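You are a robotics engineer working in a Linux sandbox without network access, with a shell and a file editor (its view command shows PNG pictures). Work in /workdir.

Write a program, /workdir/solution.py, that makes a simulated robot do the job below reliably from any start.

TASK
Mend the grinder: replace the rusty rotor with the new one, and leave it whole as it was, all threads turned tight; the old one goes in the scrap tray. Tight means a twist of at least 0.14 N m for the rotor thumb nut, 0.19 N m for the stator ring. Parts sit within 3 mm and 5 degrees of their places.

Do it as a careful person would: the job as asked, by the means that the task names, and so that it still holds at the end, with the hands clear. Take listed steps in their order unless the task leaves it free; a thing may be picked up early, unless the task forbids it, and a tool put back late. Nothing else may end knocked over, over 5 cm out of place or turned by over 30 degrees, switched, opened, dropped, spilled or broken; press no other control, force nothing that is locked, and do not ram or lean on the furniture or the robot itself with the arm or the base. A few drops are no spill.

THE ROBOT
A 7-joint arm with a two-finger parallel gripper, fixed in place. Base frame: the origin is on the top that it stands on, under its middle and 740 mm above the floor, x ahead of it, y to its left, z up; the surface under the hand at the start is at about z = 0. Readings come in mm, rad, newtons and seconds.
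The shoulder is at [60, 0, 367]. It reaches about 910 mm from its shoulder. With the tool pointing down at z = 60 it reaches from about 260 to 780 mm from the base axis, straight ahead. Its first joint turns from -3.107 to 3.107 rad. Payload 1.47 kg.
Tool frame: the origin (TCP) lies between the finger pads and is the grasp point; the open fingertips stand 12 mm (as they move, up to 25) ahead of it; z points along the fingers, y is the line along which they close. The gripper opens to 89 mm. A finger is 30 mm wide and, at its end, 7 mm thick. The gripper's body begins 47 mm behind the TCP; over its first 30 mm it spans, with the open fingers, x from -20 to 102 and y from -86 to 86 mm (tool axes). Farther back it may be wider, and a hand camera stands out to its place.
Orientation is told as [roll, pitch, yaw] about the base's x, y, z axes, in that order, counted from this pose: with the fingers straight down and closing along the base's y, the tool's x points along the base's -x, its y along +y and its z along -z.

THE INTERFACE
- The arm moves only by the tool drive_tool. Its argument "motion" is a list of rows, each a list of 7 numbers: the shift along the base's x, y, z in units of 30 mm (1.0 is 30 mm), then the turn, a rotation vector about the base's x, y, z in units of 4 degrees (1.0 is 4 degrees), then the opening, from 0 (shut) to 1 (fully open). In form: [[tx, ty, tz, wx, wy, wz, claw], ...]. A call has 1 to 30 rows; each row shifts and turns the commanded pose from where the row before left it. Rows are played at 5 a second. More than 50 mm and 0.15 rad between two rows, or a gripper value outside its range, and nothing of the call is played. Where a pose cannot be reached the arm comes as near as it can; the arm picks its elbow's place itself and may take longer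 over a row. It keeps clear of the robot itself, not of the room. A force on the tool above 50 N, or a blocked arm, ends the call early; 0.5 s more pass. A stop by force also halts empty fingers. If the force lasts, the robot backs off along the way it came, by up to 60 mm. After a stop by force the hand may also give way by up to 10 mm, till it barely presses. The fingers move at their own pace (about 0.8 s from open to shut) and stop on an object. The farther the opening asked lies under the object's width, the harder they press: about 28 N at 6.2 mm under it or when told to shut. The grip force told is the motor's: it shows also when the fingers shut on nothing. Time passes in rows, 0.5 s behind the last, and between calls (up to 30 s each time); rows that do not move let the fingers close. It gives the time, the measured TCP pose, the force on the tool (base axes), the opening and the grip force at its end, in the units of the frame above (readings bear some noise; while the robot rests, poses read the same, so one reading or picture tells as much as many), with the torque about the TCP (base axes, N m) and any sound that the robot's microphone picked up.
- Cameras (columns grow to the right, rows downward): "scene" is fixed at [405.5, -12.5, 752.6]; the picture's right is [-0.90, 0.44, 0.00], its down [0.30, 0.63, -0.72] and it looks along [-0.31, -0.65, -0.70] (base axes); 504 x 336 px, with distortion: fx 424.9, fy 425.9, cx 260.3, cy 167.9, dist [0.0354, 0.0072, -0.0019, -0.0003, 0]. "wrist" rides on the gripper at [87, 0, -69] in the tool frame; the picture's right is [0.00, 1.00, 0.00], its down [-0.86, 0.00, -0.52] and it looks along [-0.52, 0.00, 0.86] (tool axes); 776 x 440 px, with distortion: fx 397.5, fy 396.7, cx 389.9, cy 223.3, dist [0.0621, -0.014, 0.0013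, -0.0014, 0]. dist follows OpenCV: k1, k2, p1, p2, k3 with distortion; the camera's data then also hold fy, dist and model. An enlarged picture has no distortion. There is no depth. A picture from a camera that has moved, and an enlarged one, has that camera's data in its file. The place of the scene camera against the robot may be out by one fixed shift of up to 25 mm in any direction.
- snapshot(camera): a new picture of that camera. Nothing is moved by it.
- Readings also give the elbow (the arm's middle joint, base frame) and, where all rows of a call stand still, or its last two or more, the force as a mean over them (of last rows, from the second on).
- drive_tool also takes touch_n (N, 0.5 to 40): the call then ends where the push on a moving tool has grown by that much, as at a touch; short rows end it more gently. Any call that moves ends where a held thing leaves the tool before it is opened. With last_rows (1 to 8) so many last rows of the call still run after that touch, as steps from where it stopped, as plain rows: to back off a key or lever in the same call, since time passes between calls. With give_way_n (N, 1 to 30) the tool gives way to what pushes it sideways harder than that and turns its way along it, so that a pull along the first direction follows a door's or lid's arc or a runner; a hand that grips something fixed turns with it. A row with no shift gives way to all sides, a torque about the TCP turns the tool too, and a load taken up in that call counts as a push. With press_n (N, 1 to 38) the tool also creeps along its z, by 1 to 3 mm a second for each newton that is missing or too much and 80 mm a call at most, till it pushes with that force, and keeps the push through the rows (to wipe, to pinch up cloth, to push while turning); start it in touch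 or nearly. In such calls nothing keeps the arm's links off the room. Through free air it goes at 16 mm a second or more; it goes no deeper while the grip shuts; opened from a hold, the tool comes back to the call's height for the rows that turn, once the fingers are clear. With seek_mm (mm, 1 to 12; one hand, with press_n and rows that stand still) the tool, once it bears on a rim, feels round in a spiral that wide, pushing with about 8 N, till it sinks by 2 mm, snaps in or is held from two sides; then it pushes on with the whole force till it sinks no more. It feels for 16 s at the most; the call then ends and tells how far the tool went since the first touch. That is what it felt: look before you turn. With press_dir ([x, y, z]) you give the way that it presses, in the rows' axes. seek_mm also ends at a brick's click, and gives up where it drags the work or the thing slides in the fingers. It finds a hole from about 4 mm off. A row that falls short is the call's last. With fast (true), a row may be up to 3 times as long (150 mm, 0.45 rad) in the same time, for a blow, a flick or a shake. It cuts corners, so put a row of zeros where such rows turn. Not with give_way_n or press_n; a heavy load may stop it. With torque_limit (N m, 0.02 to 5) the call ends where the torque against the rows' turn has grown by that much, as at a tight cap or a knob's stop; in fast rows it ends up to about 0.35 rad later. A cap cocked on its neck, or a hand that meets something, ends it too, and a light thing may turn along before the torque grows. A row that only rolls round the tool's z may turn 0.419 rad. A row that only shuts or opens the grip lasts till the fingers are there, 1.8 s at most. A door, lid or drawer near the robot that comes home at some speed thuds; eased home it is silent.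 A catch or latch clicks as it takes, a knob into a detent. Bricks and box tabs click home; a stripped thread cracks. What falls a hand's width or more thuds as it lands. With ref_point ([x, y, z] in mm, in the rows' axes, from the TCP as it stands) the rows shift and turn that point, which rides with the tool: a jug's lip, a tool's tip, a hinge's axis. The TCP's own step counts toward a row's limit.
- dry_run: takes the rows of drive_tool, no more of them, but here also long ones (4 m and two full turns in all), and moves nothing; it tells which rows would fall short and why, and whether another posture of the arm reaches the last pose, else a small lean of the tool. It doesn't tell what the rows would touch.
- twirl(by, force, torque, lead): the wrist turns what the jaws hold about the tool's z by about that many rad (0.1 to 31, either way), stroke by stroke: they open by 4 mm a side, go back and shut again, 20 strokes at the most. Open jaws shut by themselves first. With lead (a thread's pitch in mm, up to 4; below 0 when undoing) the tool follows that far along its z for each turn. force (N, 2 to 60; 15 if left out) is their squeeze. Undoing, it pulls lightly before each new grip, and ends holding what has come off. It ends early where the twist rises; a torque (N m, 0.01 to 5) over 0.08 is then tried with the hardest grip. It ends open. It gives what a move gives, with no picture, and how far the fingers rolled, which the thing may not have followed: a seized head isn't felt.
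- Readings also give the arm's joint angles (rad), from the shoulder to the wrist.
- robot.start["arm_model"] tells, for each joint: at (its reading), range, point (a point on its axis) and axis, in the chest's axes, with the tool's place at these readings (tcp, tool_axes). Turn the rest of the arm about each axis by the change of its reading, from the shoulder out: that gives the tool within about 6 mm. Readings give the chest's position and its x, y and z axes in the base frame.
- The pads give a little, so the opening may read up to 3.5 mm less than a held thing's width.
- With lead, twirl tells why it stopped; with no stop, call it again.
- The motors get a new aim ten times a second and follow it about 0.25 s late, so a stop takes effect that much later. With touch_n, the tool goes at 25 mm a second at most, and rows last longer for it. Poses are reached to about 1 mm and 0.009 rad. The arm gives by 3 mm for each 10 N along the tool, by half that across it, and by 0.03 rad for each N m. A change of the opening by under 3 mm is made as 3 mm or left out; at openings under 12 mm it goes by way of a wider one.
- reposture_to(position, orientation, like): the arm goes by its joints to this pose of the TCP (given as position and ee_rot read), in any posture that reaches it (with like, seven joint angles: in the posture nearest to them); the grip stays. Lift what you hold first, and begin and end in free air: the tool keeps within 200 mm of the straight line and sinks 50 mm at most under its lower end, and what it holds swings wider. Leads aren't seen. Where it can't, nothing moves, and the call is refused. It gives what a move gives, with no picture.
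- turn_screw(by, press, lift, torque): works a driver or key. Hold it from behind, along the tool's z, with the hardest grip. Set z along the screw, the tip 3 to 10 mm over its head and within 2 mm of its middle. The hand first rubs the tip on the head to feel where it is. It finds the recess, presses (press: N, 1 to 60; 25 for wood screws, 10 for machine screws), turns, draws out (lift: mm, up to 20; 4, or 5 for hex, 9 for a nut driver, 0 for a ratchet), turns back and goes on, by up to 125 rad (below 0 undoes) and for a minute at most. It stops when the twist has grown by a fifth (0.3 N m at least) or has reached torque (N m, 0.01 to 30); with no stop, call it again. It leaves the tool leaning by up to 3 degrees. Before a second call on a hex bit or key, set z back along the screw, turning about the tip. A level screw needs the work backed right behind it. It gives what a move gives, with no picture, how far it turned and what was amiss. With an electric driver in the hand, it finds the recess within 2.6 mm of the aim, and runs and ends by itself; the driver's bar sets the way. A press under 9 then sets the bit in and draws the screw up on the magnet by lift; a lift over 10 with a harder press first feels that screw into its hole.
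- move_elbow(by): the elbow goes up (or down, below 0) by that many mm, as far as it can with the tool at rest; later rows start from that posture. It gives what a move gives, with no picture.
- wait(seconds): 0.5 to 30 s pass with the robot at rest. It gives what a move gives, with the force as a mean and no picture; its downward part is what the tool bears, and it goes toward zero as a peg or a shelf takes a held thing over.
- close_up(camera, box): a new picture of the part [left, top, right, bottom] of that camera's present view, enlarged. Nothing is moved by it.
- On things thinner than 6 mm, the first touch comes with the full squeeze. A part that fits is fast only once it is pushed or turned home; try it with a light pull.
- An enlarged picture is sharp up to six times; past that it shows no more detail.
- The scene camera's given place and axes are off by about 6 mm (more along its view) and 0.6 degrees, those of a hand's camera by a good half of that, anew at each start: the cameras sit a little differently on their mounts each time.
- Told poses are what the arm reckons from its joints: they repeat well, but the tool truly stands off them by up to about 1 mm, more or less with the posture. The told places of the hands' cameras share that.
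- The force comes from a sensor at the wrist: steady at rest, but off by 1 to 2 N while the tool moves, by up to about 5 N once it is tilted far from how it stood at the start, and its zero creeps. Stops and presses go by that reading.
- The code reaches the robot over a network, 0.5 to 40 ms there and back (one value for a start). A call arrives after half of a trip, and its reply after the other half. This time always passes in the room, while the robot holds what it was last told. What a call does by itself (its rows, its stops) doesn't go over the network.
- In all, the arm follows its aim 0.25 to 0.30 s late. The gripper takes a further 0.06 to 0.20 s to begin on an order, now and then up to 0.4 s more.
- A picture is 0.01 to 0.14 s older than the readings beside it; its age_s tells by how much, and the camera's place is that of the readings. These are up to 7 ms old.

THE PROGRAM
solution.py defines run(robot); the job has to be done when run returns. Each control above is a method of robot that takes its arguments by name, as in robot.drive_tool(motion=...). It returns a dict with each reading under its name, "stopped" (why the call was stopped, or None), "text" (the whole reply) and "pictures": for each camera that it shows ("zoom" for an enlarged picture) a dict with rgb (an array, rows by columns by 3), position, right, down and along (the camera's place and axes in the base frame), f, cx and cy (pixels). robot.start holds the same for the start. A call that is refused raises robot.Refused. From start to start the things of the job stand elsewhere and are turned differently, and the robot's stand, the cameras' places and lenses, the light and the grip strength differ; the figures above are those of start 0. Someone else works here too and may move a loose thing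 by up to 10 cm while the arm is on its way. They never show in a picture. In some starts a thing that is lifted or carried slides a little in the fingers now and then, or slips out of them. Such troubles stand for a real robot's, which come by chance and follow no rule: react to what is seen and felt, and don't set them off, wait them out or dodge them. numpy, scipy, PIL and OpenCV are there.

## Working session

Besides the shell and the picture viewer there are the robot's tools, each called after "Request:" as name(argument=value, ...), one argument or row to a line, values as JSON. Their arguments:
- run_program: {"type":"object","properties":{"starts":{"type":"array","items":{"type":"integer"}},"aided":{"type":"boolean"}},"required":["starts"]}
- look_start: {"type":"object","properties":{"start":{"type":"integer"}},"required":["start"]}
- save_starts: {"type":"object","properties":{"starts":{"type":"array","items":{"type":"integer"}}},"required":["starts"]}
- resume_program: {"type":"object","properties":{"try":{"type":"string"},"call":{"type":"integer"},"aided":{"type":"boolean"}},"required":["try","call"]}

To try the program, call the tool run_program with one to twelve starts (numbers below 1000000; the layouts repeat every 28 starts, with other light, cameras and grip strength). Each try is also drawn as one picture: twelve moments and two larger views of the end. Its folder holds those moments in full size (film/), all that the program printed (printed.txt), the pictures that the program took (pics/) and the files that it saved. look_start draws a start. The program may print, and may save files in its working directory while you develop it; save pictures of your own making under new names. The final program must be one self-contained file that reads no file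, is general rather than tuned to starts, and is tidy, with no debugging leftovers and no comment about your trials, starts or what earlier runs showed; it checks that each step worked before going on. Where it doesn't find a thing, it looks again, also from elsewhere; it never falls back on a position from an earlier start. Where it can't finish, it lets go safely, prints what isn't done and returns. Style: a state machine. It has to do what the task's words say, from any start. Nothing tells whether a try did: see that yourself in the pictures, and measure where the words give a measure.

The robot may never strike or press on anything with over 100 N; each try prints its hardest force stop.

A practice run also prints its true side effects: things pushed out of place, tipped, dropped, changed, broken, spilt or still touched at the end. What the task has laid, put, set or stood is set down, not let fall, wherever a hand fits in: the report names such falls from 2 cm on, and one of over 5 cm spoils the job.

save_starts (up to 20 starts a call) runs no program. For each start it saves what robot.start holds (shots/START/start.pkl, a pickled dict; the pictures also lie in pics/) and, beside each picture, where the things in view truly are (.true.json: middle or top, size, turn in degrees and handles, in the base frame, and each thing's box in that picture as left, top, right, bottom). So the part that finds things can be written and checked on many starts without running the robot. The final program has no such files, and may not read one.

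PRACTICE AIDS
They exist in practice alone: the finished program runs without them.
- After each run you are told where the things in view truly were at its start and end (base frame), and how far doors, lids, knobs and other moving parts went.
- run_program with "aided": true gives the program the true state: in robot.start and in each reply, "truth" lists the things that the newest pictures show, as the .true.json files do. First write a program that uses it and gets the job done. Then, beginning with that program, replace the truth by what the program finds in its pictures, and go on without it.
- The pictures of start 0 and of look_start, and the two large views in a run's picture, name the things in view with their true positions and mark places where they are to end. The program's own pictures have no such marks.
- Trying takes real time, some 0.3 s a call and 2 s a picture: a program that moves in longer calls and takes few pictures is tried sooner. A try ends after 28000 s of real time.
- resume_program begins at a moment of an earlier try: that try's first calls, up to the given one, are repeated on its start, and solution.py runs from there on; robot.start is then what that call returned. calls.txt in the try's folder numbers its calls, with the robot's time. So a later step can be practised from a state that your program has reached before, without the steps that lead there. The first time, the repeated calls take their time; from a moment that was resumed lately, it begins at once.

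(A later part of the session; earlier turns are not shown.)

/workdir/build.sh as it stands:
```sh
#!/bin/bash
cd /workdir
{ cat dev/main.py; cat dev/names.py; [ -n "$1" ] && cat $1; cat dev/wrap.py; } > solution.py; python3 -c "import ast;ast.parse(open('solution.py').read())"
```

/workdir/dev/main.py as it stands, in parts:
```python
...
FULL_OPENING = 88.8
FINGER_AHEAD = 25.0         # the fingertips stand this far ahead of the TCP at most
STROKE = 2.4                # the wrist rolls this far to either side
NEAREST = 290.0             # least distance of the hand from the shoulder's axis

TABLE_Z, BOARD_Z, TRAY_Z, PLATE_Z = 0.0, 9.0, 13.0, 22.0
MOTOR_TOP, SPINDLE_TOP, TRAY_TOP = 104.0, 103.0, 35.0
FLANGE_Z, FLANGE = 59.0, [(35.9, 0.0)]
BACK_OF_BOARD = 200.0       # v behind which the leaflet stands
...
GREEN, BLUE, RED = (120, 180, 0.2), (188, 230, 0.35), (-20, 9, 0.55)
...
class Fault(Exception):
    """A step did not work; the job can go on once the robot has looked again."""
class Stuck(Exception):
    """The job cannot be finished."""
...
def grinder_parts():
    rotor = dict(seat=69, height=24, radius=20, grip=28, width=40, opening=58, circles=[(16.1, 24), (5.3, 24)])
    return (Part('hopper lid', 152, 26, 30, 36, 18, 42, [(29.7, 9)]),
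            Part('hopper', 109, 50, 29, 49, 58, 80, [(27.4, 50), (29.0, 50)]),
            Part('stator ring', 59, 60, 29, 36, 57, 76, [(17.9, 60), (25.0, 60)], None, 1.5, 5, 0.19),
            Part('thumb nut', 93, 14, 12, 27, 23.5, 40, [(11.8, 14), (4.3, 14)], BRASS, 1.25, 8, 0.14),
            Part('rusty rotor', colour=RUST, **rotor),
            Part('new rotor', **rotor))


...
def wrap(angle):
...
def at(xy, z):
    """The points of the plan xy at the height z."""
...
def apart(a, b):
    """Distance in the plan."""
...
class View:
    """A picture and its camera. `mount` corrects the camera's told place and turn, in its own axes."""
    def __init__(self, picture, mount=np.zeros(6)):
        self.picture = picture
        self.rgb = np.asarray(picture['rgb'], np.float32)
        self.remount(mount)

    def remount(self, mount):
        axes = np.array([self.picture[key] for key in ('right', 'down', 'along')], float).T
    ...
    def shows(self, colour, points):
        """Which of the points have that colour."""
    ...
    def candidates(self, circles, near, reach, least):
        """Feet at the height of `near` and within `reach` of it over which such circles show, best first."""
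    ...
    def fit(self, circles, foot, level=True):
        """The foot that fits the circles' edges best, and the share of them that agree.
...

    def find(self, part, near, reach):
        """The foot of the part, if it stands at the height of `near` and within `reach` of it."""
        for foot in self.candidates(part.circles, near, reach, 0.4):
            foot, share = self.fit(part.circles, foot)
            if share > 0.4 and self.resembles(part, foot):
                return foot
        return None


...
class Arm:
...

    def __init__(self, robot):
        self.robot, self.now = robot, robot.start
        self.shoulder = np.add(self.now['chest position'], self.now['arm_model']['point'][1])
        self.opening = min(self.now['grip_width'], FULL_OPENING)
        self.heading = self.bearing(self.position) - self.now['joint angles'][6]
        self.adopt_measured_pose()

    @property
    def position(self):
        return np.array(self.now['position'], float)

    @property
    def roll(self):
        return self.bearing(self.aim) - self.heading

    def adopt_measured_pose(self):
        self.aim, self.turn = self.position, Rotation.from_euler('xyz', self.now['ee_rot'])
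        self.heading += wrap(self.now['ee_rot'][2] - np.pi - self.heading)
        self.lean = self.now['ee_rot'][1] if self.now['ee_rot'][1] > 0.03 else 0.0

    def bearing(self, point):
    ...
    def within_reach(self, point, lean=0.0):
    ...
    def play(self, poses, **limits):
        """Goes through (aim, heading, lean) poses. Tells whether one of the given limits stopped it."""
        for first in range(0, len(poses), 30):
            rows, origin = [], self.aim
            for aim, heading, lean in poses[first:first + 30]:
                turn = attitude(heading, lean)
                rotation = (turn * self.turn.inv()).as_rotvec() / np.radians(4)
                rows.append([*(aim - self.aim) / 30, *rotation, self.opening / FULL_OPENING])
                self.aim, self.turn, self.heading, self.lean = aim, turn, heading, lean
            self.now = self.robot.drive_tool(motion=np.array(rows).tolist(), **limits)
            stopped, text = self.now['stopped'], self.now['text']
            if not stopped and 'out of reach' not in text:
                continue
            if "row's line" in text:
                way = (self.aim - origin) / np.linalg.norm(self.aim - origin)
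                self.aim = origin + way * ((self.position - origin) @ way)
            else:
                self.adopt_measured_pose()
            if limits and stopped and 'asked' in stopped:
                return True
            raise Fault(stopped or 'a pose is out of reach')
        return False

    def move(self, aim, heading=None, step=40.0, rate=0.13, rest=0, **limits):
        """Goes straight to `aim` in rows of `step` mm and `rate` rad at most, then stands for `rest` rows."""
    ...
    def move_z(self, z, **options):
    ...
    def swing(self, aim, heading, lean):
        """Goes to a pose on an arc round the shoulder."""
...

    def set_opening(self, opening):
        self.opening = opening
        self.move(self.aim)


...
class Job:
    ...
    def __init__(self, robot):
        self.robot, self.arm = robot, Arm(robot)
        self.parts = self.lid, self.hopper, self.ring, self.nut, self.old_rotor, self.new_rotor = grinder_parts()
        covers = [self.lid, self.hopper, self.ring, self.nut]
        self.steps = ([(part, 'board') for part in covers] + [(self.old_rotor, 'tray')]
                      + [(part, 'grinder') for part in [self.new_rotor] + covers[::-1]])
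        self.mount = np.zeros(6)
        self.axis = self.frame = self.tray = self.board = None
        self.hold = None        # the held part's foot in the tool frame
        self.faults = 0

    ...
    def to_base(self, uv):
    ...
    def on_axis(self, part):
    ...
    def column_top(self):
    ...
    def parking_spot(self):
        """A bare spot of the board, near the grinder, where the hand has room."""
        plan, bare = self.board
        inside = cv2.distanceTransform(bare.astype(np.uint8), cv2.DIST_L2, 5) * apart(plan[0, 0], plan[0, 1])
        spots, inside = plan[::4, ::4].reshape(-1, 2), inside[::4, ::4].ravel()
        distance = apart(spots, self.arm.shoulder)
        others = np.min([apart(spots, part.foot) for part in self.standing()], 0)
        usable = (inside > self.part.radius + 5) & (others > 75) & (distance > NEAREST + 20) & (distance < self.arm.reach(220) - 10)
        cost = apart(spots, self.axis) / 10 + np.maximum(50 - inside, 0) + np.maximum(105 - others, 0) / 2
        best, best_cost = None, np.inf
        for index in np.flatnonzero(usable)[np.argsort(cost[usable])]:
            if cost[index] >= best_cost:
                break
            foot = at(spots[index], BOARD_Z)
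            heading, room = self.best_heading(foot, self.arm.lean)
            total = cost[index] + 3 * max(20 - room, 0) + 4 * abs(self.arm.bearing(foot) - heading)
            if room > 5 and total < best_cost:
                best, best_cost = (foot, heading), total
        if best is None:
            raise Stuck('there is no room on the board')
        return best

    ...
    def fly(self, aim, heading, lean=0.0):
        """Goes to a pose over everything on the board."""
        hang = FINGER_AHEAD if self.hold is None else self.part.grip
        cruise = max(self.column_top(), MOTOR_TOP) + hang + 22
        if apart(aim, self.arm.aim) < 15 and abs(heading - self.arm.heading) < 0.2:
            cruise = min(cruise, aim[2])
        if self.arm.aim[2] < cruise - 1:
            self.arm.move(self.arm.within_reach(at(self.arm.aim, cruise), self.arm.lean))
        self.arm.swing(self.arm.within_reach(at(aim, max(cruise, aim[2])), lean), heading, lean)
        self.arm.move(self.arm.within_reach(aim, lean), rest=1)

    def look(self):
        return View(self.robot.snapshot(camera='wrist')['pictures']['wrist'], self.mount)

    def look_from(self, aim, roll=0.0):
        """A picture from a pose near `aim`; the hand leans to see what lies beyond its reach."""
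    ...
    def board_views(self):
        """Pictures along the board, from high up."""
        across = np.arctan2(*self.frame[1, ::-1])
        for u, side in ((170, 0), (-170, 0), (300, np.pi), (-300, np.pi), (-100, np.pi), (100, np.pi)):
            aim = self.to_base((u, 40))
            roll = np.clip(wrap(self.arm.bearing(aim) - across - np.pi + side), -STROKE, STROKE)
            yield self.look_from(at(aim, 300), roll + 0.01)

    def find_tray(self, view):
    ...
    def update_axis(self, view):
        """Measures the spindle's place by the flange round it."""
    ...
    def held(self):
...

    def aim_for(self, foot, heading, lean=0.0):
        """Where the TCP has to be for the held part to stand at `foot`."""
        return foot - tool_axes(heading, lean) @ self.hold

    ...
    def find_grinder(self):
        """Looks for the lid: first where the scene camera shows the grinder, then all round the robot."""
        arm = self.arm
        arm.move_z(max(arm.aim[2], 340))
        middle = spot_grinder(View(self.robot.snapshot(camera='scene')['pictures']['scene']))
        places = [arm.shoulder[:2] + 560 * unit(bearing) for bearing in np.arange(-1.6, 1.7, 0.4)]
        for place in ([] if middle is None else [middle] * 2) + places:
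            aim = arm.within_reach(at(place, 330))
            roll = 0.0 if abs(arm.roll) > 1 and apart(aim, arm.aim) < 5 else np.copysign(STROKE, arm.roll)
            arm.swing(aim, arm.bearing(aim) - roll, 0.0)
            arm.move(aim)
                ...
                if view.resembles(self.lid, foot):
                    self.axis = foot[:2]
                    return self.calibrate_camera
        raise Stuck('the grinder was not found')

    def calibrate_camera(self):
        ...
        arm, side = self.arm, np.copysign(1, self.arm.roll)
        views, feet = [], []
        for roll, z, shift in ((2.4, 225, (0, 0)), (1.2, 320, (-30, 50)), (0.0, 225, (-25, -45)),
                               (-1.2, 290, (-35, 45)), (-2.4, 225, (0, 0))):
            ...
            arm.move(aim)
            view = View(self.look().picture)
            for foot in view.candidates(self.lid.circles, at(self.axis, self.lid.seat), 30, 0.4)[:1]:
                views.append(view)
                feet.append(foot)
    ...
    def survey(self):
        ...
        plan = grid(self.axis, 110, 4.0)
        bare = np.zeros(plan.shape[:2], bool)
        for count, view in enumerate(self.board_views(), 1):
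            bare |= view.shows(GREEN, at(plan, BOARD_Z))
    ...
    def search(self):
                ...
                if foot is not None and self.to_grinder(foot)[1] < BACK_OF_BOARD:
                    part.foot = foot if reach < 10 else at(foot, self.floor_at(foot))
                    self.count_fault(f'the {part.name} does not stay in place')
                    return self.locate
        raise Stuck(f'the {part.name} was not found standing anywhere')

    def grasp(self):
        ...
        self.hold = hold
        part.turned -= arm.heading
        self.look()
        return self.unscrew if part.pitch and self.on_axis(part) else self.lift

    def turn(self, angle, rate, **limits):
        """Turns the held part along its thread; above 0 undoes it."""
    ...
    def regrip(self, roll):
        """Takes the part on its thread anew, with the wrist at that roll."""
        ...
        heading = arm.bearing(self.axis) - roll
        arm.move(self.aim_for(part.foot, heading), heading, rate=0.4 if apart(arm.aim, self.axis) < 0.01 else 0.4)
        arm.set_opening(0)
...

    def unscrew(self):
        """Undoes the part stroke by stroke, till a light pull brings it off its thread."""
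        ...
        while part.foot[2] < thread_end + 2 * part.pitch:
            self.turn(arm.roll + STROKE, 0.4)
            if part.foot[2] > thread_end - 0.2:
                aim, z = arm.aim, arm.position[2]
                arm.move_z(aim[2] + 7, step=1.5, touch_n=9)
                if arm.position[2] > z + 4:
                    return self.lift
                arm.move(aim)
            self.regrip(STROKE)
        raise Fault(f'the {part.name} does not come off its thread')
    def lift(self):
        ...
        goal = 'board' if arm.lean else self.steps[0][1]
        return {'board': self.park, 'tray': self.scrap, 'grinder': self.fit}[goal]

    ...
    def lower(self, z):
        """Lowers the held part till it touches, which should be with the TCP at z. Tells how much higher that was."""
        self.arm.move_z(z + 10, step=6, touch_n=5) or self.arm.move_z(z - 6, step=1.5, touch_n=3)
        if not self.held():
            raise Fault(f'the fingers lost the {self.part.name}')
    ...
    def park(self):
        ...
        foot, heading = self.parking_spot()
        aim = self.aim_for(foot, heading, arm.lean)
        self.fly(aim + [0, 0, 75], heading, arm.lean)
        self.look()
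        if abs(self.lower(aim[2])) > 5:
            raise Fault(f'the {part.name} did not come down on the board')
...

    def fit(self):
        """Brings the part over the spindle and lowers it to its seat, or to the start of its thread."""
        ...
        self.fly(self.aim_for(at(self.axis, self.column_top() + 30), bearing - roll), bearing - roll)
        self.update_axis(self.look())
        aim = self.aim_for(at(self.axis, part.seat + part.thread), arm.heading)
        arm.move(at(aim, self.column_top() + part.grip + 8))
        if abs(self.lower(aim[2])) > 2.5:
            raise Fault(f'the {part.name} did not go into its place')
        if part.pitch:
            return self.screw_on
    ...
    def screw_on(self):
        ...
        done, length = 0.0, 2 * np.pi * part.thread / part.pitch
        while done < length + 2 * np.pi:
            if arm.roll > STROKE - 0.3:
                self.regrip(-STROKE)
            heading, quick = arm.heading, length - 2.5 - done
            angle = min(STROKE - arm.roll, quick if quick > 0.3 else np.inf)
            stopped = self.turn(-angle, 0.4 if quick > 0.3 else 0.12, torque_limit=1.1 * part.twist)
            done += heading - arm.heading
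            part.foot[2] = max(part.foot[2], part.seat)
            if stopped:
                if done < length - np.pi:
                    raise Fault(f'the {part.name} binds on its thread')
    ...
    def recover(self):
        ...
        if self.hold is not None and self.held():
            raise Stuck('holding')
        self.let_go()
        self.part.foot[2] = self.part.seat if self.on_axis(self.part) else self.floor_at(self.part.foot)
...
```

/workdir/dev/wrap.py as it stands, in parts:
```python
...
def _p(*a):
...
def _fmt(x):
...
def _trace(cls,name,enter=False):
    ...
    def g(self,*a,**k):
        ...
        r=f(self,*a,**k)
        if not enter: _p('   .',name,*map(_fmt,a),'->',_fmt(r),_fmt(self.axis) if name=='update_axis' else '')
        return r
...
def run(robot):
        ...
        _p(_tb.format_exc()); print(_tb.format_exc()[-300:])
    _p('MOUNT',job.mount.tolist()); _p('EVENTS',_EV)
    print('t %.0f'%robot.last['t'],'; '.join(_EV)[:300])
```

```bash
cd /workdir; python3 - <<'E'
s=open('dev/main.py').read()
def rep(a,b,n=1):
    global s
    assert s.count(a)>=1,a
    assert n==0 or s.count(a)==n,(a,s.count(a))
    s=s.replace(a,b)
rep("STROKE = 2.4 ","STROKE = 2.0 ")
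rep("NEAREST = 290.0 ","NEAREST = 260.0 ")
rep("FLANGE_Z, FLANGE = 59.0, [(35.9, 0.0)]","FLANGE_Z, FLANGE = 57.6, [(36.0, 0.0)]")
rep("FINGER_AHEAD = 25.0 ","CAMERA = (87.0, 0.0, -69.0)     # the wrist camera's place in the tool frame\nFINGER_AHEAD = 25.0 ")
rep("29, 36, 57, 76, [(17.9, 60), (25.0, 60)]","29, 40, 57, 76, [(17.75, 60), (24.75, 60)]")
rep("[(11.8, 14), (4.3, 14)]","[(10.95, 14), (4.28, 14)]")
rep("""        self.remount(mount)

    def remount""","""        self.remount(mount)

    def remount""")
rep("""    def find(self, part, near, reach):""","""    def measure(self, circles, near, reach, rises):
        \"\"\"Like `fit`, for a foot that may be `reach` beside `near` and about one of `rises` above it.\"\"\"
        fits = [self.fit(circles, foot, level=False) for rise in rises
                for foot in self.candidates(circles, near + [0, 0, rise], reach, 0.15)[:1]]
        return max(fits, key=lambda fit: fit[1], default=(near, 0.0))

    def find(self, part, near, reach):""")
rep("""    def adopt_measured_pose(self):""","""    @property
    def axes(self):
        return Rotation.from_euler('xyz', self.now['ee_rot']).as_matrix() * [-1, 1, -1]

    def adopt_measured_pose(self):""")
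rep("""            if limits and stopped and 'asked' in stopped:
                return True
""","""            if limits and stopped and ('asked' in stopped or 'seek_mm' in limits):
                return True
""")
rep("""    def set_opening(self""","""    def raise_elbow(self):
        \"\"\"Long wrist rolls let the elbow sink to one side; this brings it up again.\"\"\"
        if abs(self.now['joint angles'][2]) > 0.6:
            self.now = self.robot.move_elbow(by=200)

    def set_opening(self""")
rep("""        self.mount = np.zeros(6)
""","""        self.mount = np.zeros(6)
        self.camera_offset = np.zeros(3)    # between the told places of the wrist camera and of the tool
        self.views = []
""")
rep("""        self.arm.swing(self.arm.within_reach(at(aim, max(cruise""","""        self.arm.raise_elbow()
        self.arm.swing(self.arm.within_reach(at(aim, max(cruise""")
rep("""        return View(self.robot.snapshot(camera='wrist')['pictures']['wrist'], self.mount)
""","""        picture = self.robot.snapshot(camera='wrist')['pictures']['wrist']
        return View(dict(picture, position=picture['position'] - self.camera_offset), self.mount)
""")
rep("""        for u, side in ((170, 0), (-170, 0), (300, np.pi), (-300, np.pi), (-100, np.pi), (100, np.pi)):
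            aim = self.to_base((u, 40))
            roll = np.clip(wrap(self.arm.bearing(aim) - across - np.pi + side), -STROKE, STROKE)
            yield self.look_from(at(aim, 300), roll + 0.01)
""","""        for u, side in ((170, -1), (-170, -1), (-100, 1), (100, 1), (300, -1), (-300, -1)):
            aim = self.to_base((u, 45 + 75 * side))
            roll = np.clip(wrap(self.arm.bearing(aim) - across - (side < 0) * np.pi), -2.4, 2.4)
            yield self.look_from(at(aim, 300), roll + 0.01)
""")
rep("""        views, feet = [], []
""","""        views, feet, offsets = [], [], []
        self.camera_offset = np.zeros(3)
""")
rep("""            view = View(self.look().picture)
""","""            view = View(self.look().picture)
            offsets.append(view.eye - arm.position - arm.axes @ CAMERA)
""")
rep("""        self.axis = foot[:2]
        for part in self.parts[:-1]:
            part.foot = at(foot, part.seat)
""","""        self.camera_offset = at(np.mean(offsets, 0), 0)
        self.axis = foot[:2] - self.camera_offset[:2]
        self.views = views
        for part in self.parts[:-1]:
            part.foot = at(self.axis, part.seat)
""")
rep("""        bare = np.zeros(plan.shape[:2], bool)
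""","""        bare = np.any([view.shows(GREEN, at(plan, BOARD_Z)) for view in self.views], 0)
""")
rep("""    def aim_for(self""","""    def check_hold(self):
        \"\"\"Takes a picture, measures in it how the part sits in the fingers, and returns it.\"\"\"
        view, arm = self.look(), self.arm
        foot, share = view.measure(self.part.circles, arm.position + arm.axes @ self.hold, 10, (0, -3, 3, -6))
        hold = arm.axes.T @ (foot - arm.position)
        if share > 0.3 and abs(hold[1]) < 1.5:
            self.hold = hold * [1, 0, 1]
        return view

    def aim_for(self""")
rep("""        part.turned -= arm.heading
        self.look()
""","""        part.turned -= arm.heading
        self.check_hold()
""")
rep("heading, rate=0.4 if apart(arm.aim, self.axis) < 0.01 else 0.4)","heading, rate=0.41)")
rep("self.turn(arm.roll + STROKE, 0.4)","self.turn(arm.roll + STROKE, 0.41)")
rep("""            if part.foot[2] > thread_end - 0.2:
                aim, z = arm.aim, arm.position[2]
                arm.move_z(aim[2] + 7, step=1.5, touch_n=9)
                if arm.position[2] > z + 4:
                    return self.lift
                arm.move(aim)
""","""            if part.foot[2] > thread_end - 0.2 and self.comes_free():
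                return self.lift
""")
rep("""    def unscrew(self):""","""    def comes_free(self):
        \"\"\"Whether a light pull raises the held part; if not, the hand goes back.\"\"\"
        arm = self.arm
        aim, z = arm.aim, arm.position[2]
        arm.move_z(aim[2] + 7, step=1.5, touch_n=9)
        if arm.position[2] > z + 4:
            return True
        arm.move(aim)
        return False

    def unscrew(self):""")
rep("""        aim = self.aim_for(foot, heading, arm.lean)
        self.fly(aim + [0, 0, 75], heading, arm.lean)
        self.look()
        if abs(self.lower(aim[2])) > 5:""","""        self.fly(self.aim_for(foot, heading, arm.lean) + [0, 0, 75], heading, arm.lean)
        self.check_hold()
        if abs(self.lower(self.aim_for(foot, heading, arm.lean)[2])) > 5:""")
rep("""        self.update_axis(self.look())
        aim = self.aim_for(at(self.axis, part.seat + part.thread), arm.heading)
        arm.move(at(aim, self.column_top() + part.grip + 8))
        if abs(self.lower(aim[2])) > 2.5:
            raise Fault(f'the {part.name} did not go into its place')
""","""        self.update_axis(self.check_hold())
        aim = self.aim_for(at(self.axis, part.seat + part.thread), arm.heading)
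        arm.move(at(aim, self.column_top() + self.hold[2] + 8))
        above = self.lower(aim[2])
        for _ in range(2):
            if above > 1.5:
                arm.move(arm.aim, press_n=8, seek_mm=4)
                above = arm.position[2] - aim[2]
        if abs(above) > 2.5 or not self.held():
            raise Fault(f'the {part.name} did not go into its place')
""")
rep("return self.lift\n            self.regrip","return self.lift\n            self.regrip")
rep("""        self.arm.move_z(z + 10, step=6, touch_n=5) or self.arm.move_z(z - 6, step=1.5, touch_n=3)
""","""        if not self.arm.move_z(z + 8, step=6, touch_n=5):
            self.arm.move_z(z - 6, step=1.5, touch_n=4)
""")
rep("0.4 if quick > 0.3","0.41 if quick > 0.3")
rep("""            if stopped:
                if done <""","""            if not heading - arm.heading < done and False:
                pass
            if stopped:
                if done <""")
rep("""            if not heading - arm.heading < done and False:
                pass
""","")
rep("""        while done < length + 2 * np.pi:
            if arm.roll > STROKE - 0.3:
                self.regrip(-STROKE)
""","""        while done < length + 2 * np.pi:
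            if arm.roll > STROKE - 0.3:
                if done < 2.5 * STROKE and self.comes_free():
                    break
                self.regrip(-STROKE)
""")
rep("""            raise Stuck('holding')
""","""            if not (self.part.pitch and apart(self.arm.aim, self.axis) < 5 and not self.comes_free()):
                self.arm.move_z(max(self.arm.aim[2], self.column_top() + self.part.grip + 10), step=5, touch_n=15)
                return self.park
""")
rep("""        part.foot = foot
        if goal == 'grinder':
            if not self.on_axis(part):
                return self.locate
""","""        part.foot = foot
        if goal != ('grinder' if self.on_axis(part) else 'tray' if foot[2] == TRAY_Z else 'board'):
            return self.locate
        if goal == 'grinder':
""")
rep("def fit(self):","def install(self):"); rep("'grinder': self.fit}","'grinder': self.install}")
rep("(distance > NEAREST + 20)","(distance > NEAREST + 70)")
open('dev/main.py','w').write(s)
w=open('dev/wrap.py').read()
w=w.replace("_fmt(self.axis) if name=='update_axis' else ''","_fmt(self.axis) if name=='update_axis' else _fmt(self.hold) if name=='check_hold' else ''")
w=w.replace("_p('MOUNT',job.mount.tolist());","_p('MOUNT',job.mount.tolist()); _p('OFFSET',job.camera_offset.tolist());")
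open('dev/wrap.py','w').write(w)
E
cat > dev/names.py <<'E'
STATES='find_grinder calibrate_camera survey look_at_tray locate search grasp unscrew lift park scrap install screw_on tighten check_step finish after_fault recover give_up'
TRACED='find measure resembles find_tray update_axis parking_spot lower check_hold comes_free'
E
./build.sh
```

```text
(no output)
```

Request:
run_program(
  starts=[0,1,4,8,12,13,17,22],
  aided=true,
)

```text
start 0: the program ran to its end; ended at 548 s after 373 calls; force stops 0; side effects: none; picture: runs/019_start0/film.png
truly, at the start (base frame, mm): new rotor middle [171.0, -402.0, 21.0], turned -9.0 degrees; grinder hopper middle [230.0, -525.0, 134.0], turned 90.0 degrees; hopper lid middle [230.0, -525.0, 165.0], turned 90.0 degrees; stator ring middle [230.0, -525.0, 89.0], turned 90.0 degrees; scrap top [205.0, -795.0, 13.0], turned 90.0 degrees; grinder leaflet middle [-176.0, -641.0, 133.0], turned 107.0 degrees
truly, at the end (base frame, mm): grinder hopper middle [230.0, -526.0, 134.0], turned 90.0 degrees; hopper lid middle [230.0, -526.0, 165.0], turned 90.0 degrees; stator ring middle [230.0, -526.0, 89.0], turned 30.0 degrees; rusty rotor middle [202.0, -784.0, 25.0], turned 86.0 degrees; scrap top [205.0, -795.0, 13.0], turned 90.0 degrees; colloid grinder middle [173.0, -533.0, 56.0], turned 90.0 degrees; grinder kit board middle [185.0, -525.0, 5.0], turned 90.0 degrees; scrap tray middle [205.0, -795.0, 22.0], turned 90.0 degrees
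The grinder is whole and tight with its new rotor; the rusty one lies in the scrap tray.
t 548 thumb nut#212:the fingers missed the thumb nut; thumb nut#218:search

start 1: the program ran to its end; ended at 587 s after 400 calls; force stops 0; side effects: none; picture: runs/019_start1/film.png
truly, at the start (base frame, mm): new rotor middle [328.0, -419.0, 21.0], turned 126.0 degrees; grinder hopper middle [330.0, -525.0, 134.0], turned 90.0 degrees; hopper lid middle [330.0, -525.0, 165.0], turned 90.0 degrees; stator ring middle [330.0, -525.0, 89.0], turned 90.0 degrees; scrap top [305.0, -795.0, 13.0], turned 90.0 degrees; colloid grinder middle [273.0, -532.0, 56.0], turned 90.0 degrees; grinder leaflet middle [5.0, -473.0, 133.0], turned 95.0 degrees; grinder kit board middle [285.0, -525.0, 5.0], turned 90.0 degrees
truly, at the end (base frame, mm): grinder hopper middle [330.0, -525.0, 134.0], turned 102.0 degrees; hopper lid middle [329.0, -525.0, 165.0], turned 90.0 degrees; stator ring middle [330.0, -525.0, 89.0], turned 41.0 degrees; rusty rotor middle [301.0, -791.0, 25.0], turned 78.0 degrees; scrap top [305.0, -795.0, 13.0], turned 90.0 degrees; colloid grinder middle [273.0, -532.0, 56.0], turned 90.0 degrees; grinder kit board middle [285.0, -525.0, 5.0], turned 90.0 degrees; grinder leaflet middle [5.0, -473.0, 133.0], turned 95.0 degrees; scrap tray middle [305.0, -795.0, 22.0], turned 90.0 degrees
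The grinder is whole and tight with its new rotor; the rusty one lies in the scrap tray.
t 587 hopper#59:stopped in row 11: the held thing left the to; thumb nut#227:the fingers met something on their way round ; hopper#347:stopped in row 5: the held thing left the too; hopper#359:stopped in row 3: the held thing left the too

start 4: the program ran to its end; ended at 534 s after 388 calls; force stops 0; side effects: none; picture: runs/019_start4/film.png
truly, at the start (base frame, mm): new rotor middle [593.0, -464.0, 21.0], turned -130.0 degrees; grinder hopper middle [325.0, -480.0, 134.0], turned 0.0 degrees; hopper lid middle [325.0, -480.0, 165.0], turned 0.0 degrees; stator ring middle [325.0, -480.0, 89.0], turned 0.0 degrees; scrap top [55.0, -455.0, 13.0], turned 0.0 degrees; colloid grinder middle [318.0, -423.0, 56.0], turned 0.0 degrees; scrap tray middle [55.0, -455.0, 22.0], turned 0.0 degrees; grinder kit board middle [325.0, -435.0, 5.0], turned 0.0 degrees; grinder leaflet middle [345.0, -124.0, 133.0], turned 10.0 degrees
truly, at the end (base frame, mm): new rotor middle [325.0, -480.0, 81.0], turned -130.0 degrees; grinder hopper middle [189.0, -442.0, 34.0], turned -47.0 degrees; hopper lid middle [446.0, -457.0, 22.0], turned 17.0 degrees; rotor thumb nut middle [325.0, -480.0, 100.0], turned 125.0 degrees; stator ring middle [325.0, -480.0, 89.0], turned -59.0 degrees; rusty rotor middle [55.0, -455.0, 25.0], turned -26.0 degrees; scrap top [55.0, -455.0, 13.0], turned 0.0 degrees; colloid grinder middle [318.0, -423.0, 56.0], turned 0.0 degrees; grinder kit board middle [325.0, -435.0, 5.0], turned 0.0 degrees; grinder leaflet middle [345.0, -124.0, 133.0], turned 10.0 degrees
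Not finished: the stator ring does not stay in place. Still to do: stator ring to the grinder; hopper to the grinder; hopper lid to the grinder
t 534 stator ring#330:the stator ring is not seated; stator ring#335:search; stator ring#341:search; stator ring#348:search; stator ring#355:search; stator ring#362:search; stator ring#369:search; stator ring#376:search; stator ring#383:search; stator ring#387:the stator ring does not stay in place

start 8: the program ran to its end; ended at 549 s after 361 calls; force stops 0; side effects: none; picture: runs/019_start8/film.png
truly, at the start (base frame, mm): new rotor middle [707.0, -82.0, 21.0], turned 113.0 degrees; grinder hopper middle [569.0, -110.0, 134.0], turned 45.0 degrees; hopper lid middle [569.0, -110.0, 165.0], turned 45.0 degrees; stator ring middle [569.0, -110.0, 89.0], turned 45.0 degrees; scrap top [361.0, -283.0, 13.0], turned 45.0 degrees; scrap tray middle [361.0, -283.0, 22.0], turned 45.0 degrees; colloid grinder middle [524.0, -74.0, 56.0], turned 45.0 degrees
truly, at the end (base frame, mm): grinder hopper middle [569.0, -110.0, 134.0], turned 45.0 degrees; hopper lid middle [570.0, -110.0, 165.0], turned 45.0 degrees; stator ring middle [569.0, -110.0, 89.0], turned -17.0 degrees; rusty rotor middle [361.0, -282.0, 25.0], turned 14.0 degrees; scrap top [361.0, -283.0, 13.0], turned 45.0 degrees; colloid grinder middle [524.0, -74.0, 56.0], turned 45.0 degrees; grinder kit board middle [538.0, -78.0, 5.0], turned 45.0 degrees; scrap tray middle [361.0, -283.0, 22.0], turned 45.0 degrees; grinder leaflet middle [352.0, 197.0, 133.0], turned 28.0 degrees
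The grinder is whole and tight with its new rotor; the rusty one lies in the scrap tray.
t 549 thumb nut#211:the fingers met something on their way round

start 12: the program ran to its end; ended at 565 s after 359 calls; force stops 0; side effects: none; picture: runs/019_start12/film.png
truly, at the start (base frame, mm): new rotor middle [484.0, 527.0, 21.0], turned 109.0 degrees; grinder hopper middle [580.0, 425.0, 134.0], turned 90.0 degrees; hopper lid middle [580.0, 425.0, 165.0], turned 90.0 degrees; stator ring middle [580.0, 425.0, 89.0], turned 90.0 degrees; scrap top [555.0, 155.0, 13.0], turned 90.0 degrees; grinder leaflet middle [205.0, 367.0, 133.0], turned 92.0 degrees
truly, at the end (base frame, mm): grinder hopper middle [579.0, 425.0, 134.0], turned 89.0 degrees; hopper lid middle [579.0, 426.0, 165.0], turned 90.0 degrees; stator ring middle [579.0, 425.0, 89.0], turned 26.0 degrees; rusty rotor middle [555.0, 154.0, 25.0], turned 68.0 degrees; scrap top [555.0, 155.0, 13.0], turned 90.0 degrees; colloid grinder middle [522.0, 418.0, 56.0], turned 90.0 degrees; grinder kit board middle [534.0, 425.0, 5.0], turned 90.0 degrees; scrap tray middle [555.0, 155.0, 22.0], turned 90.0 degrees; grinder leaflet middle [205.0, 367.0, 133.0], turned 92.0 degrees
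The grinder is whole and tight with its new rotor; the rusty one lies in the scrap tray.
t 565

start 13: the program ran to its end; ended at 532 s after 353 calls; force stops 0; side effects: none; picture: runs/019_start13/film.png
truly, at the start (base frame, mm): new rotor middle [209.0, -267.0, 21.0], turned -10.0 degrees; grinder hopper middle [230.0, -525.0, 134.0], turned 90.0 degrees; hopper lid middle [230.0, -525.0, 165.0], turned 90.0 degrees; stator ring middle [230.0, -525.0, 89.0], turned 90.0 degrees; scrap top [205.0, -795.0, 13.0], turned 90.0 degrees; colloid grinder middle [173.0, -532.0, 56.0], turned 90.0 degrees; grinder kit board middle [185.0, -525.0, 5.0], turned 90.0 degrees; grinder leaflet middle [-146.0, -609.0, 133.0], turned 78.0 degrees
truly, at the end (base frame, mm): grinder hopper middle [231.0, -526.0, 134.0], turned 91.0 degrees; hopper lid middle [231.0, -526.0, 165.0], turned 90.0 degrees; stator ring middle [230.0, -525.0, 89.0], turned 30.0 degrees; rusty rotor middle [205.0, -778.0, 25.0], turned 87.0 degrees; scrap top [205.0, -795.0, 13.0], turned 90.0 degrees; colloid grinder middle [173.0, -532.0, 56.0], turned 90.0 degrees; grinder kit board middle [185.0, -525.0, 5.0], turned 90.0 degrees; scrap tray middle [205.0, -795.0, 22.0], turned 90.0 degrees
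The grinder is whole and tight with its new rotor; the rusty one lies in the scrap tray.
t 532

start 17: the program ran to its end; ended at 700 s after 484 calls; force stops 0; side effects: none; picture: runs/019_start17/film.png
truly, at the start (base frame, mm): new rotor middle [474.0, -448.0, 21.0], turned 124.0 degrees; grinder hopper middle [286.0, -534.0, 134.0], turned 45.0 degrees; hopper lid middle [286.0, -534.0, 165.0], turned 45.0 degrees; stator ring middle [286.0, -534.0, 89.0], turned 45.0 degrees; scrap top [78.0, -707.0, 13.0], turned 45.0 degrees; grinder leaflet middle [125.0, -233.0, 133.0], turned 47.0 degrees; colloid grinder middle [241.0, -499.0, 56.0], turned 45.0 degrees; grinder kit board middle [254.0, -502.0, 5.0], turned 45.0 degrees
truly, at the end (base frame, mm): new rotor middle [286.0, -535.0, 81.0], turned 122.0 degrees; grinder hopper middle [375.0, -416.0, 34.0], turned 59.0 degrees; hopper lid middle [167.0, -607.0, 22.0], turned 32.0 degrees; rotor thumb nut middle [286.0, -535.0, 100.0], turned -43.0 degrees; stator ring middle [286.0, -535.0, 89.0], turned -13.0 degrees; rusty rotor middle [79.0, -707.0, 25.0], turned 24.0 degrees; scrap top [78.0, -708.0, 13.0], turned 45.0 degrees; colloid grinder middle [241.0, -499.0, 56.0], turned 45.0 degrees; scrap tray middle [78.0, -708.0, 22.0], turned 45.0 degrees; grinder kit board middle [255.0, -503.0, 5.0], turned 45.0 degrees
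Not finished: the stator ring does not stay in place. Still to do: stator ring to the grinder; hopper to the grinder; hopper lid to the grinder
t 700 thumb nut#263:row 1 steps farther than a row can; nothing m; stator ring#410:the stator ring is not seated; stator ring#418:search; stator ring#425:search; stator ring#436:search; stator ring#443:search; stator ring#450:search; stator ring#463:the fingers missed the stator ring; stator ring#469:sear

start 22: the program ran to its end; ended at 534 s after 375 calls; force stops 0; side effects: none; picture: runs/019_start22/film.png
truly, at the start (base frame, mm): new rotor middle [745.0, 186.0, 21.0], turned 106.0 degrees; grinder hopper middle [569.0, 32.0, 134.0], turned 45.0 degrees; hopper lid middle [569.0, 32.0, 165.0], turned 45.0 degrees; stator ring middle [569.0, 32.0, 89.0], turned 45.0 degrees; scrap top [361.0, -141.0, 13.0], turned 45.0 degrees; grinder leaflet middle [333.0, 295.0, 133.0], turned 52.0 degrees; colloid grinder middle [524.0, 67.0, 56.0], turned 45.0 degrees
truly, at the end (base frame, mm): grinder hopper middle [570.0, 32.0, 134.0], turned 46.0 degrees; hopper lid middle [569.0, 32.0, 165.0], turned 45.0 degrees; stator ring middle [569.0, 32.0, 89.0], turned -15.0 degrees; rusty rotor middle [359.0, -140.0, 25.0], turned 18.0 degrees; scrap top [361.0, -141.0, 13.0], turned 45.0 degrees; colloid grinder middle [524.0, 67.0, 56.0], turned 45.0 degrees; grinder kit board middle [537.0, 64.0, 5.0], turned 45.0 degrees; scrap tray middle [361.0, -141.0, 22.0], turned 45.0 degrees; grinder leaflet middle [333.0, 295.0, 133.0], turned 52.0 degrees
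The grinder is whole and tight with its new rotor; the rusty one lies in the scrap tray.
t 534
```

```bash
cd /workdir; cat > ev.sh <<'E'
#!/bin/bash
# ev.sh run from to
awk -v a=$2 -v b=$3 '/^#[0-9]+ /{n=substr($1,2)+0} n>=a&&n<=b' runs/$1/log.txt | sed -E 's/ j \[[^]]*\]//; s/\] \[[-0-9.]+, [-0-9.]+, ([-0-9.]+)\] F/] \1 F/' | cut -c1-${4:-170}
E
chmod +x ev.sh; ./ev.sh 019_start4 314 336; echo; ./ev.sh 019_start0 208 224
```

```text
#314 dr1 t458 [324.3, -480.4, 100.8] 0.07 F [0.86, 0.23, -0.3] Tz -0.03 w 69.7 0 
#315 dr10 t460 [324.2, -480.7, 100.4] -2.208 F [-0.3, 0.4, 0.0] Tz -0.01 w 69.1 0 
#316 dr1 t462 [324.8, -480.9, 100.6] -2.208 F [-0.02, 0.25, 0.11] Tz 0.02 w 57.6 28 
#317 dr10 t465 [324.8, -480.9, 100.1] 0.07 F [-0.3, 1.9, 2.7] Tz -0.03 w 57.6 28 
      ~ stator ring [325.0, -480.0, 90.0] tilt 0 yaw 99.0 rel [0.2, 0.9, -10.1]
#318 dr1 t466 [324.0, -481.0, 99.5] 0.07 F [0.03, 0.46, 0.57] Tz -0.02 w 69.7 0 
#319 dr10 t468 [324.3, -480.4, 99.6] -2.204 F [0.1, 0.4, 0.0] Tz -0.01 w 69.1 0 
#320 dr1 t470 [324.6, -481.1, 99.6] -2.206 F [0.94, -1.0, 0.02] Tz -0.02 w 56.0 28 
#321 dr6 t472 [324.8, -480.6, 99.1] 1.636 F [1.6, 2.0, 1.3] Tz -0.08 w 56.0 28 
      ~ stator ring [325.0, -480.0, 89.0] tilt 0 yaw -41.0 rel [0.2, 0.6, -10.1]
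#322 dr13 t473 [324.8, -480.6, 99.1] 1.457 F [2.0, 1.6, 0.0] Tz -0.2 w 56.0 28 stopped in row 3: the torque grew by the amount asked;M
== tighten [stator ring]
#323 dr1 t473 [324.5, -480.6, 99.0] 1.466 F [0.0, 0.4, 0.1] Tz -0.01 w 68.8 0 
#324 dr3 t475 [324.6, -480.8, 99.3] 2.585 F [-0.3, 0.2, 0.0] Tz 0.0 w 68.8 0 
#325 dr1 t476 [324.5, -480.6, 99.1] 2.583 F [-0.06, 0.41, 0.16] Tz 0.01 w 56.9 28 
#326 dr23 t479 [324.4, -480.5, 99.2] 2.38 F [0.7, 0.1, 0.5] Tz -0.3 w 56.0 25 stopped in row 7: the torque grew by the amount asked;M
#327 dr1 t481 [324.4, -480.5, 99.2] 2.389 F [0.0, 0.0, -0.1] Tz -0.01 w 75.6 0 
#328 dr3 t482 [323.8, -480.2, 144.1] 2.389 F [0.3, 0.7, -0.3] Tz 0.0 w 75.6 0 
== check_step [stator ring]
#329 dr3 t483 [324.8, -480.6, 194.5] 2.389 F [0.1, 0.0, 0.1] Tz -0.01 w 75.6 0 
#330 snapshot wrist 
   . resembles stator ring [325.06, -480.97, 59.0] -> True 
   . find stator ring [324.53, -481.02, 59.0] 15 -> [325.06, -480.97, 59.0] 
   . update_axis . -> True [308.77, -465.92]
== after_fault [stator ring] the stator ring is not seated
== recover [stator ring]
#331 dr1 t484 [324.7, -480.6, 194.2] 2.389 F [0.17, 0.08, 0.08] Tz -0.01 w 75.6 0 
#332 dr3 t485 [324.2, -480.5, 239.4] 2.389 F [0.1, 0.3, 0.0] Tz -0.01 w 75.6 0 
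== locate [stator ring]
#333 dr2 t486 [325.2, -481.1, 157.7] 2.381 F [0.2, 0.6, 0.5] Tz 0.0 w 76.0 0 
#334 dr2 t487 [325.0, -480.5, 157.4] 2.381 F [0.09, 0.4, 0.15] Tz 0.0 w 75.6 0 
#335 snapshot wrist 
   . find stator ring [325.06, -480.97, 22.0] 30 -> None 
== search [stator ring]
#336 dr3 t488 [325.3, -480.6, 249.6] 2.081 F [-0.1, 0.4, -0.4] Tz -0.01 w 75.6 0 

#208 dr2 t304 [124.6, -325.8, 109.9] 1.677 F [-0.2, 0.2, -0.1] Tz -0.01 w 39.6 0 
#209 snapshot wrist 
   . resembles thumb nut [125.01, -326.04, 9.0] -> True 
   . find thumb nut [125.09, -325.95, 9.0] 30 -> [125.01, -326.04, 9.0] 
== grasp [thumb nut]
#210 dr2 t305 [124.0, -325.8, 59.2] 1.677 F [-0.3, -0.1, 0.1] Tz -0.01 w 39.6 0 
      ~ rotor thumb nut [124.0, -360.0, 17.0] tilt 1 yaw 96.0 rel [0.0, -34.2, -42.2]
#211 dr5 t307 [124.1, -326.1, 34.8] 1.677 F [0.1, -0.1, 0.0] Tz -0.02 w 39.6 0 
      ~ rotor thumb nut [122.0, -423.0, 16.0] tilt 0 yaw 91.0 rel [-2.1, -96.9, -18.8]
#212 dr1 t308 [124.2, -325.7, 36.0] 1.677 F [-0.17, -0.12, 0.14] Tz -0.02 w 0.0 22 
== after_fault [thumb nut] the fingers missed the thumb nut
== recover [thumb nut]
#213 dr1 t309 [124.2, -325.7, 36.0] 1.677 F [-0.21, -0.16, 0.13] Tz -0.02 w 40.0 0 
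#214 dr3 t311 [124.0, -326.1, 80.3] 1.677 F [-0.2, 0.0, -0.6] Tz -0.02 w 40.0 0 
== locate [thumb nut]
#215 dr1 t311 [124.7, -325.1, 110.2] 1.676 F [0.1, -0.2, -0.1] Tz -0.01 w 40.0 0 
#216 dr1 t312 [124.4, -326.5, 110.3] 1.677 F [0.1, 0.0, 0.0] Tz -0.02 w 40.0 0 
#217 dr2 t313 [124.4, -326.4, 110.3] 1.677 F [0.16, -0.08, -0.02] Tz -0.02 w 40.0 0 
#218 snapshot wrist 
   . find thumb nut [125.01, -326.04, 9.0] 30 -> None 
== search [thumb nut]
#219 dr1 t314 [124.6, -326.3, 150.2] 1.677 F [-0.3, -0.8, 0.4] Tz -0.02 w 40.0 0 
#220 dr3 t315 [124.1, -325.9, 249.7] 1.772 F [-0.1, -0.1, -0.1] Tz -0.01 w 40.0 0 
#221 dr2 t316 [124.0, -325.9, 249.6] 1.771 F [-0.33, 0.01, -0.31] Tz -0.01 w 40.0 0 
#222 snapshot wrist 
   . find thumb nut [125.01, -326.04, 9.0] 250 -> None 
   . find thumb nut [230.04, -525.32, 93.0] 8 -> None 
   . find thumb nut [125.01, -326.04, 0.0] 250 -> None 
#223 dr13 t319 [124.5, -326.2, 249.4] 0.176 F [-0.3, -0.1, -0.1] Tz -0.01 w 40.0 0 
#224 dr2 t320 [124.4, -326.2, 249.3] 0.178 F [-0.22, -0.19, -0.07] Tz -0.01 w 40.0 0 
```

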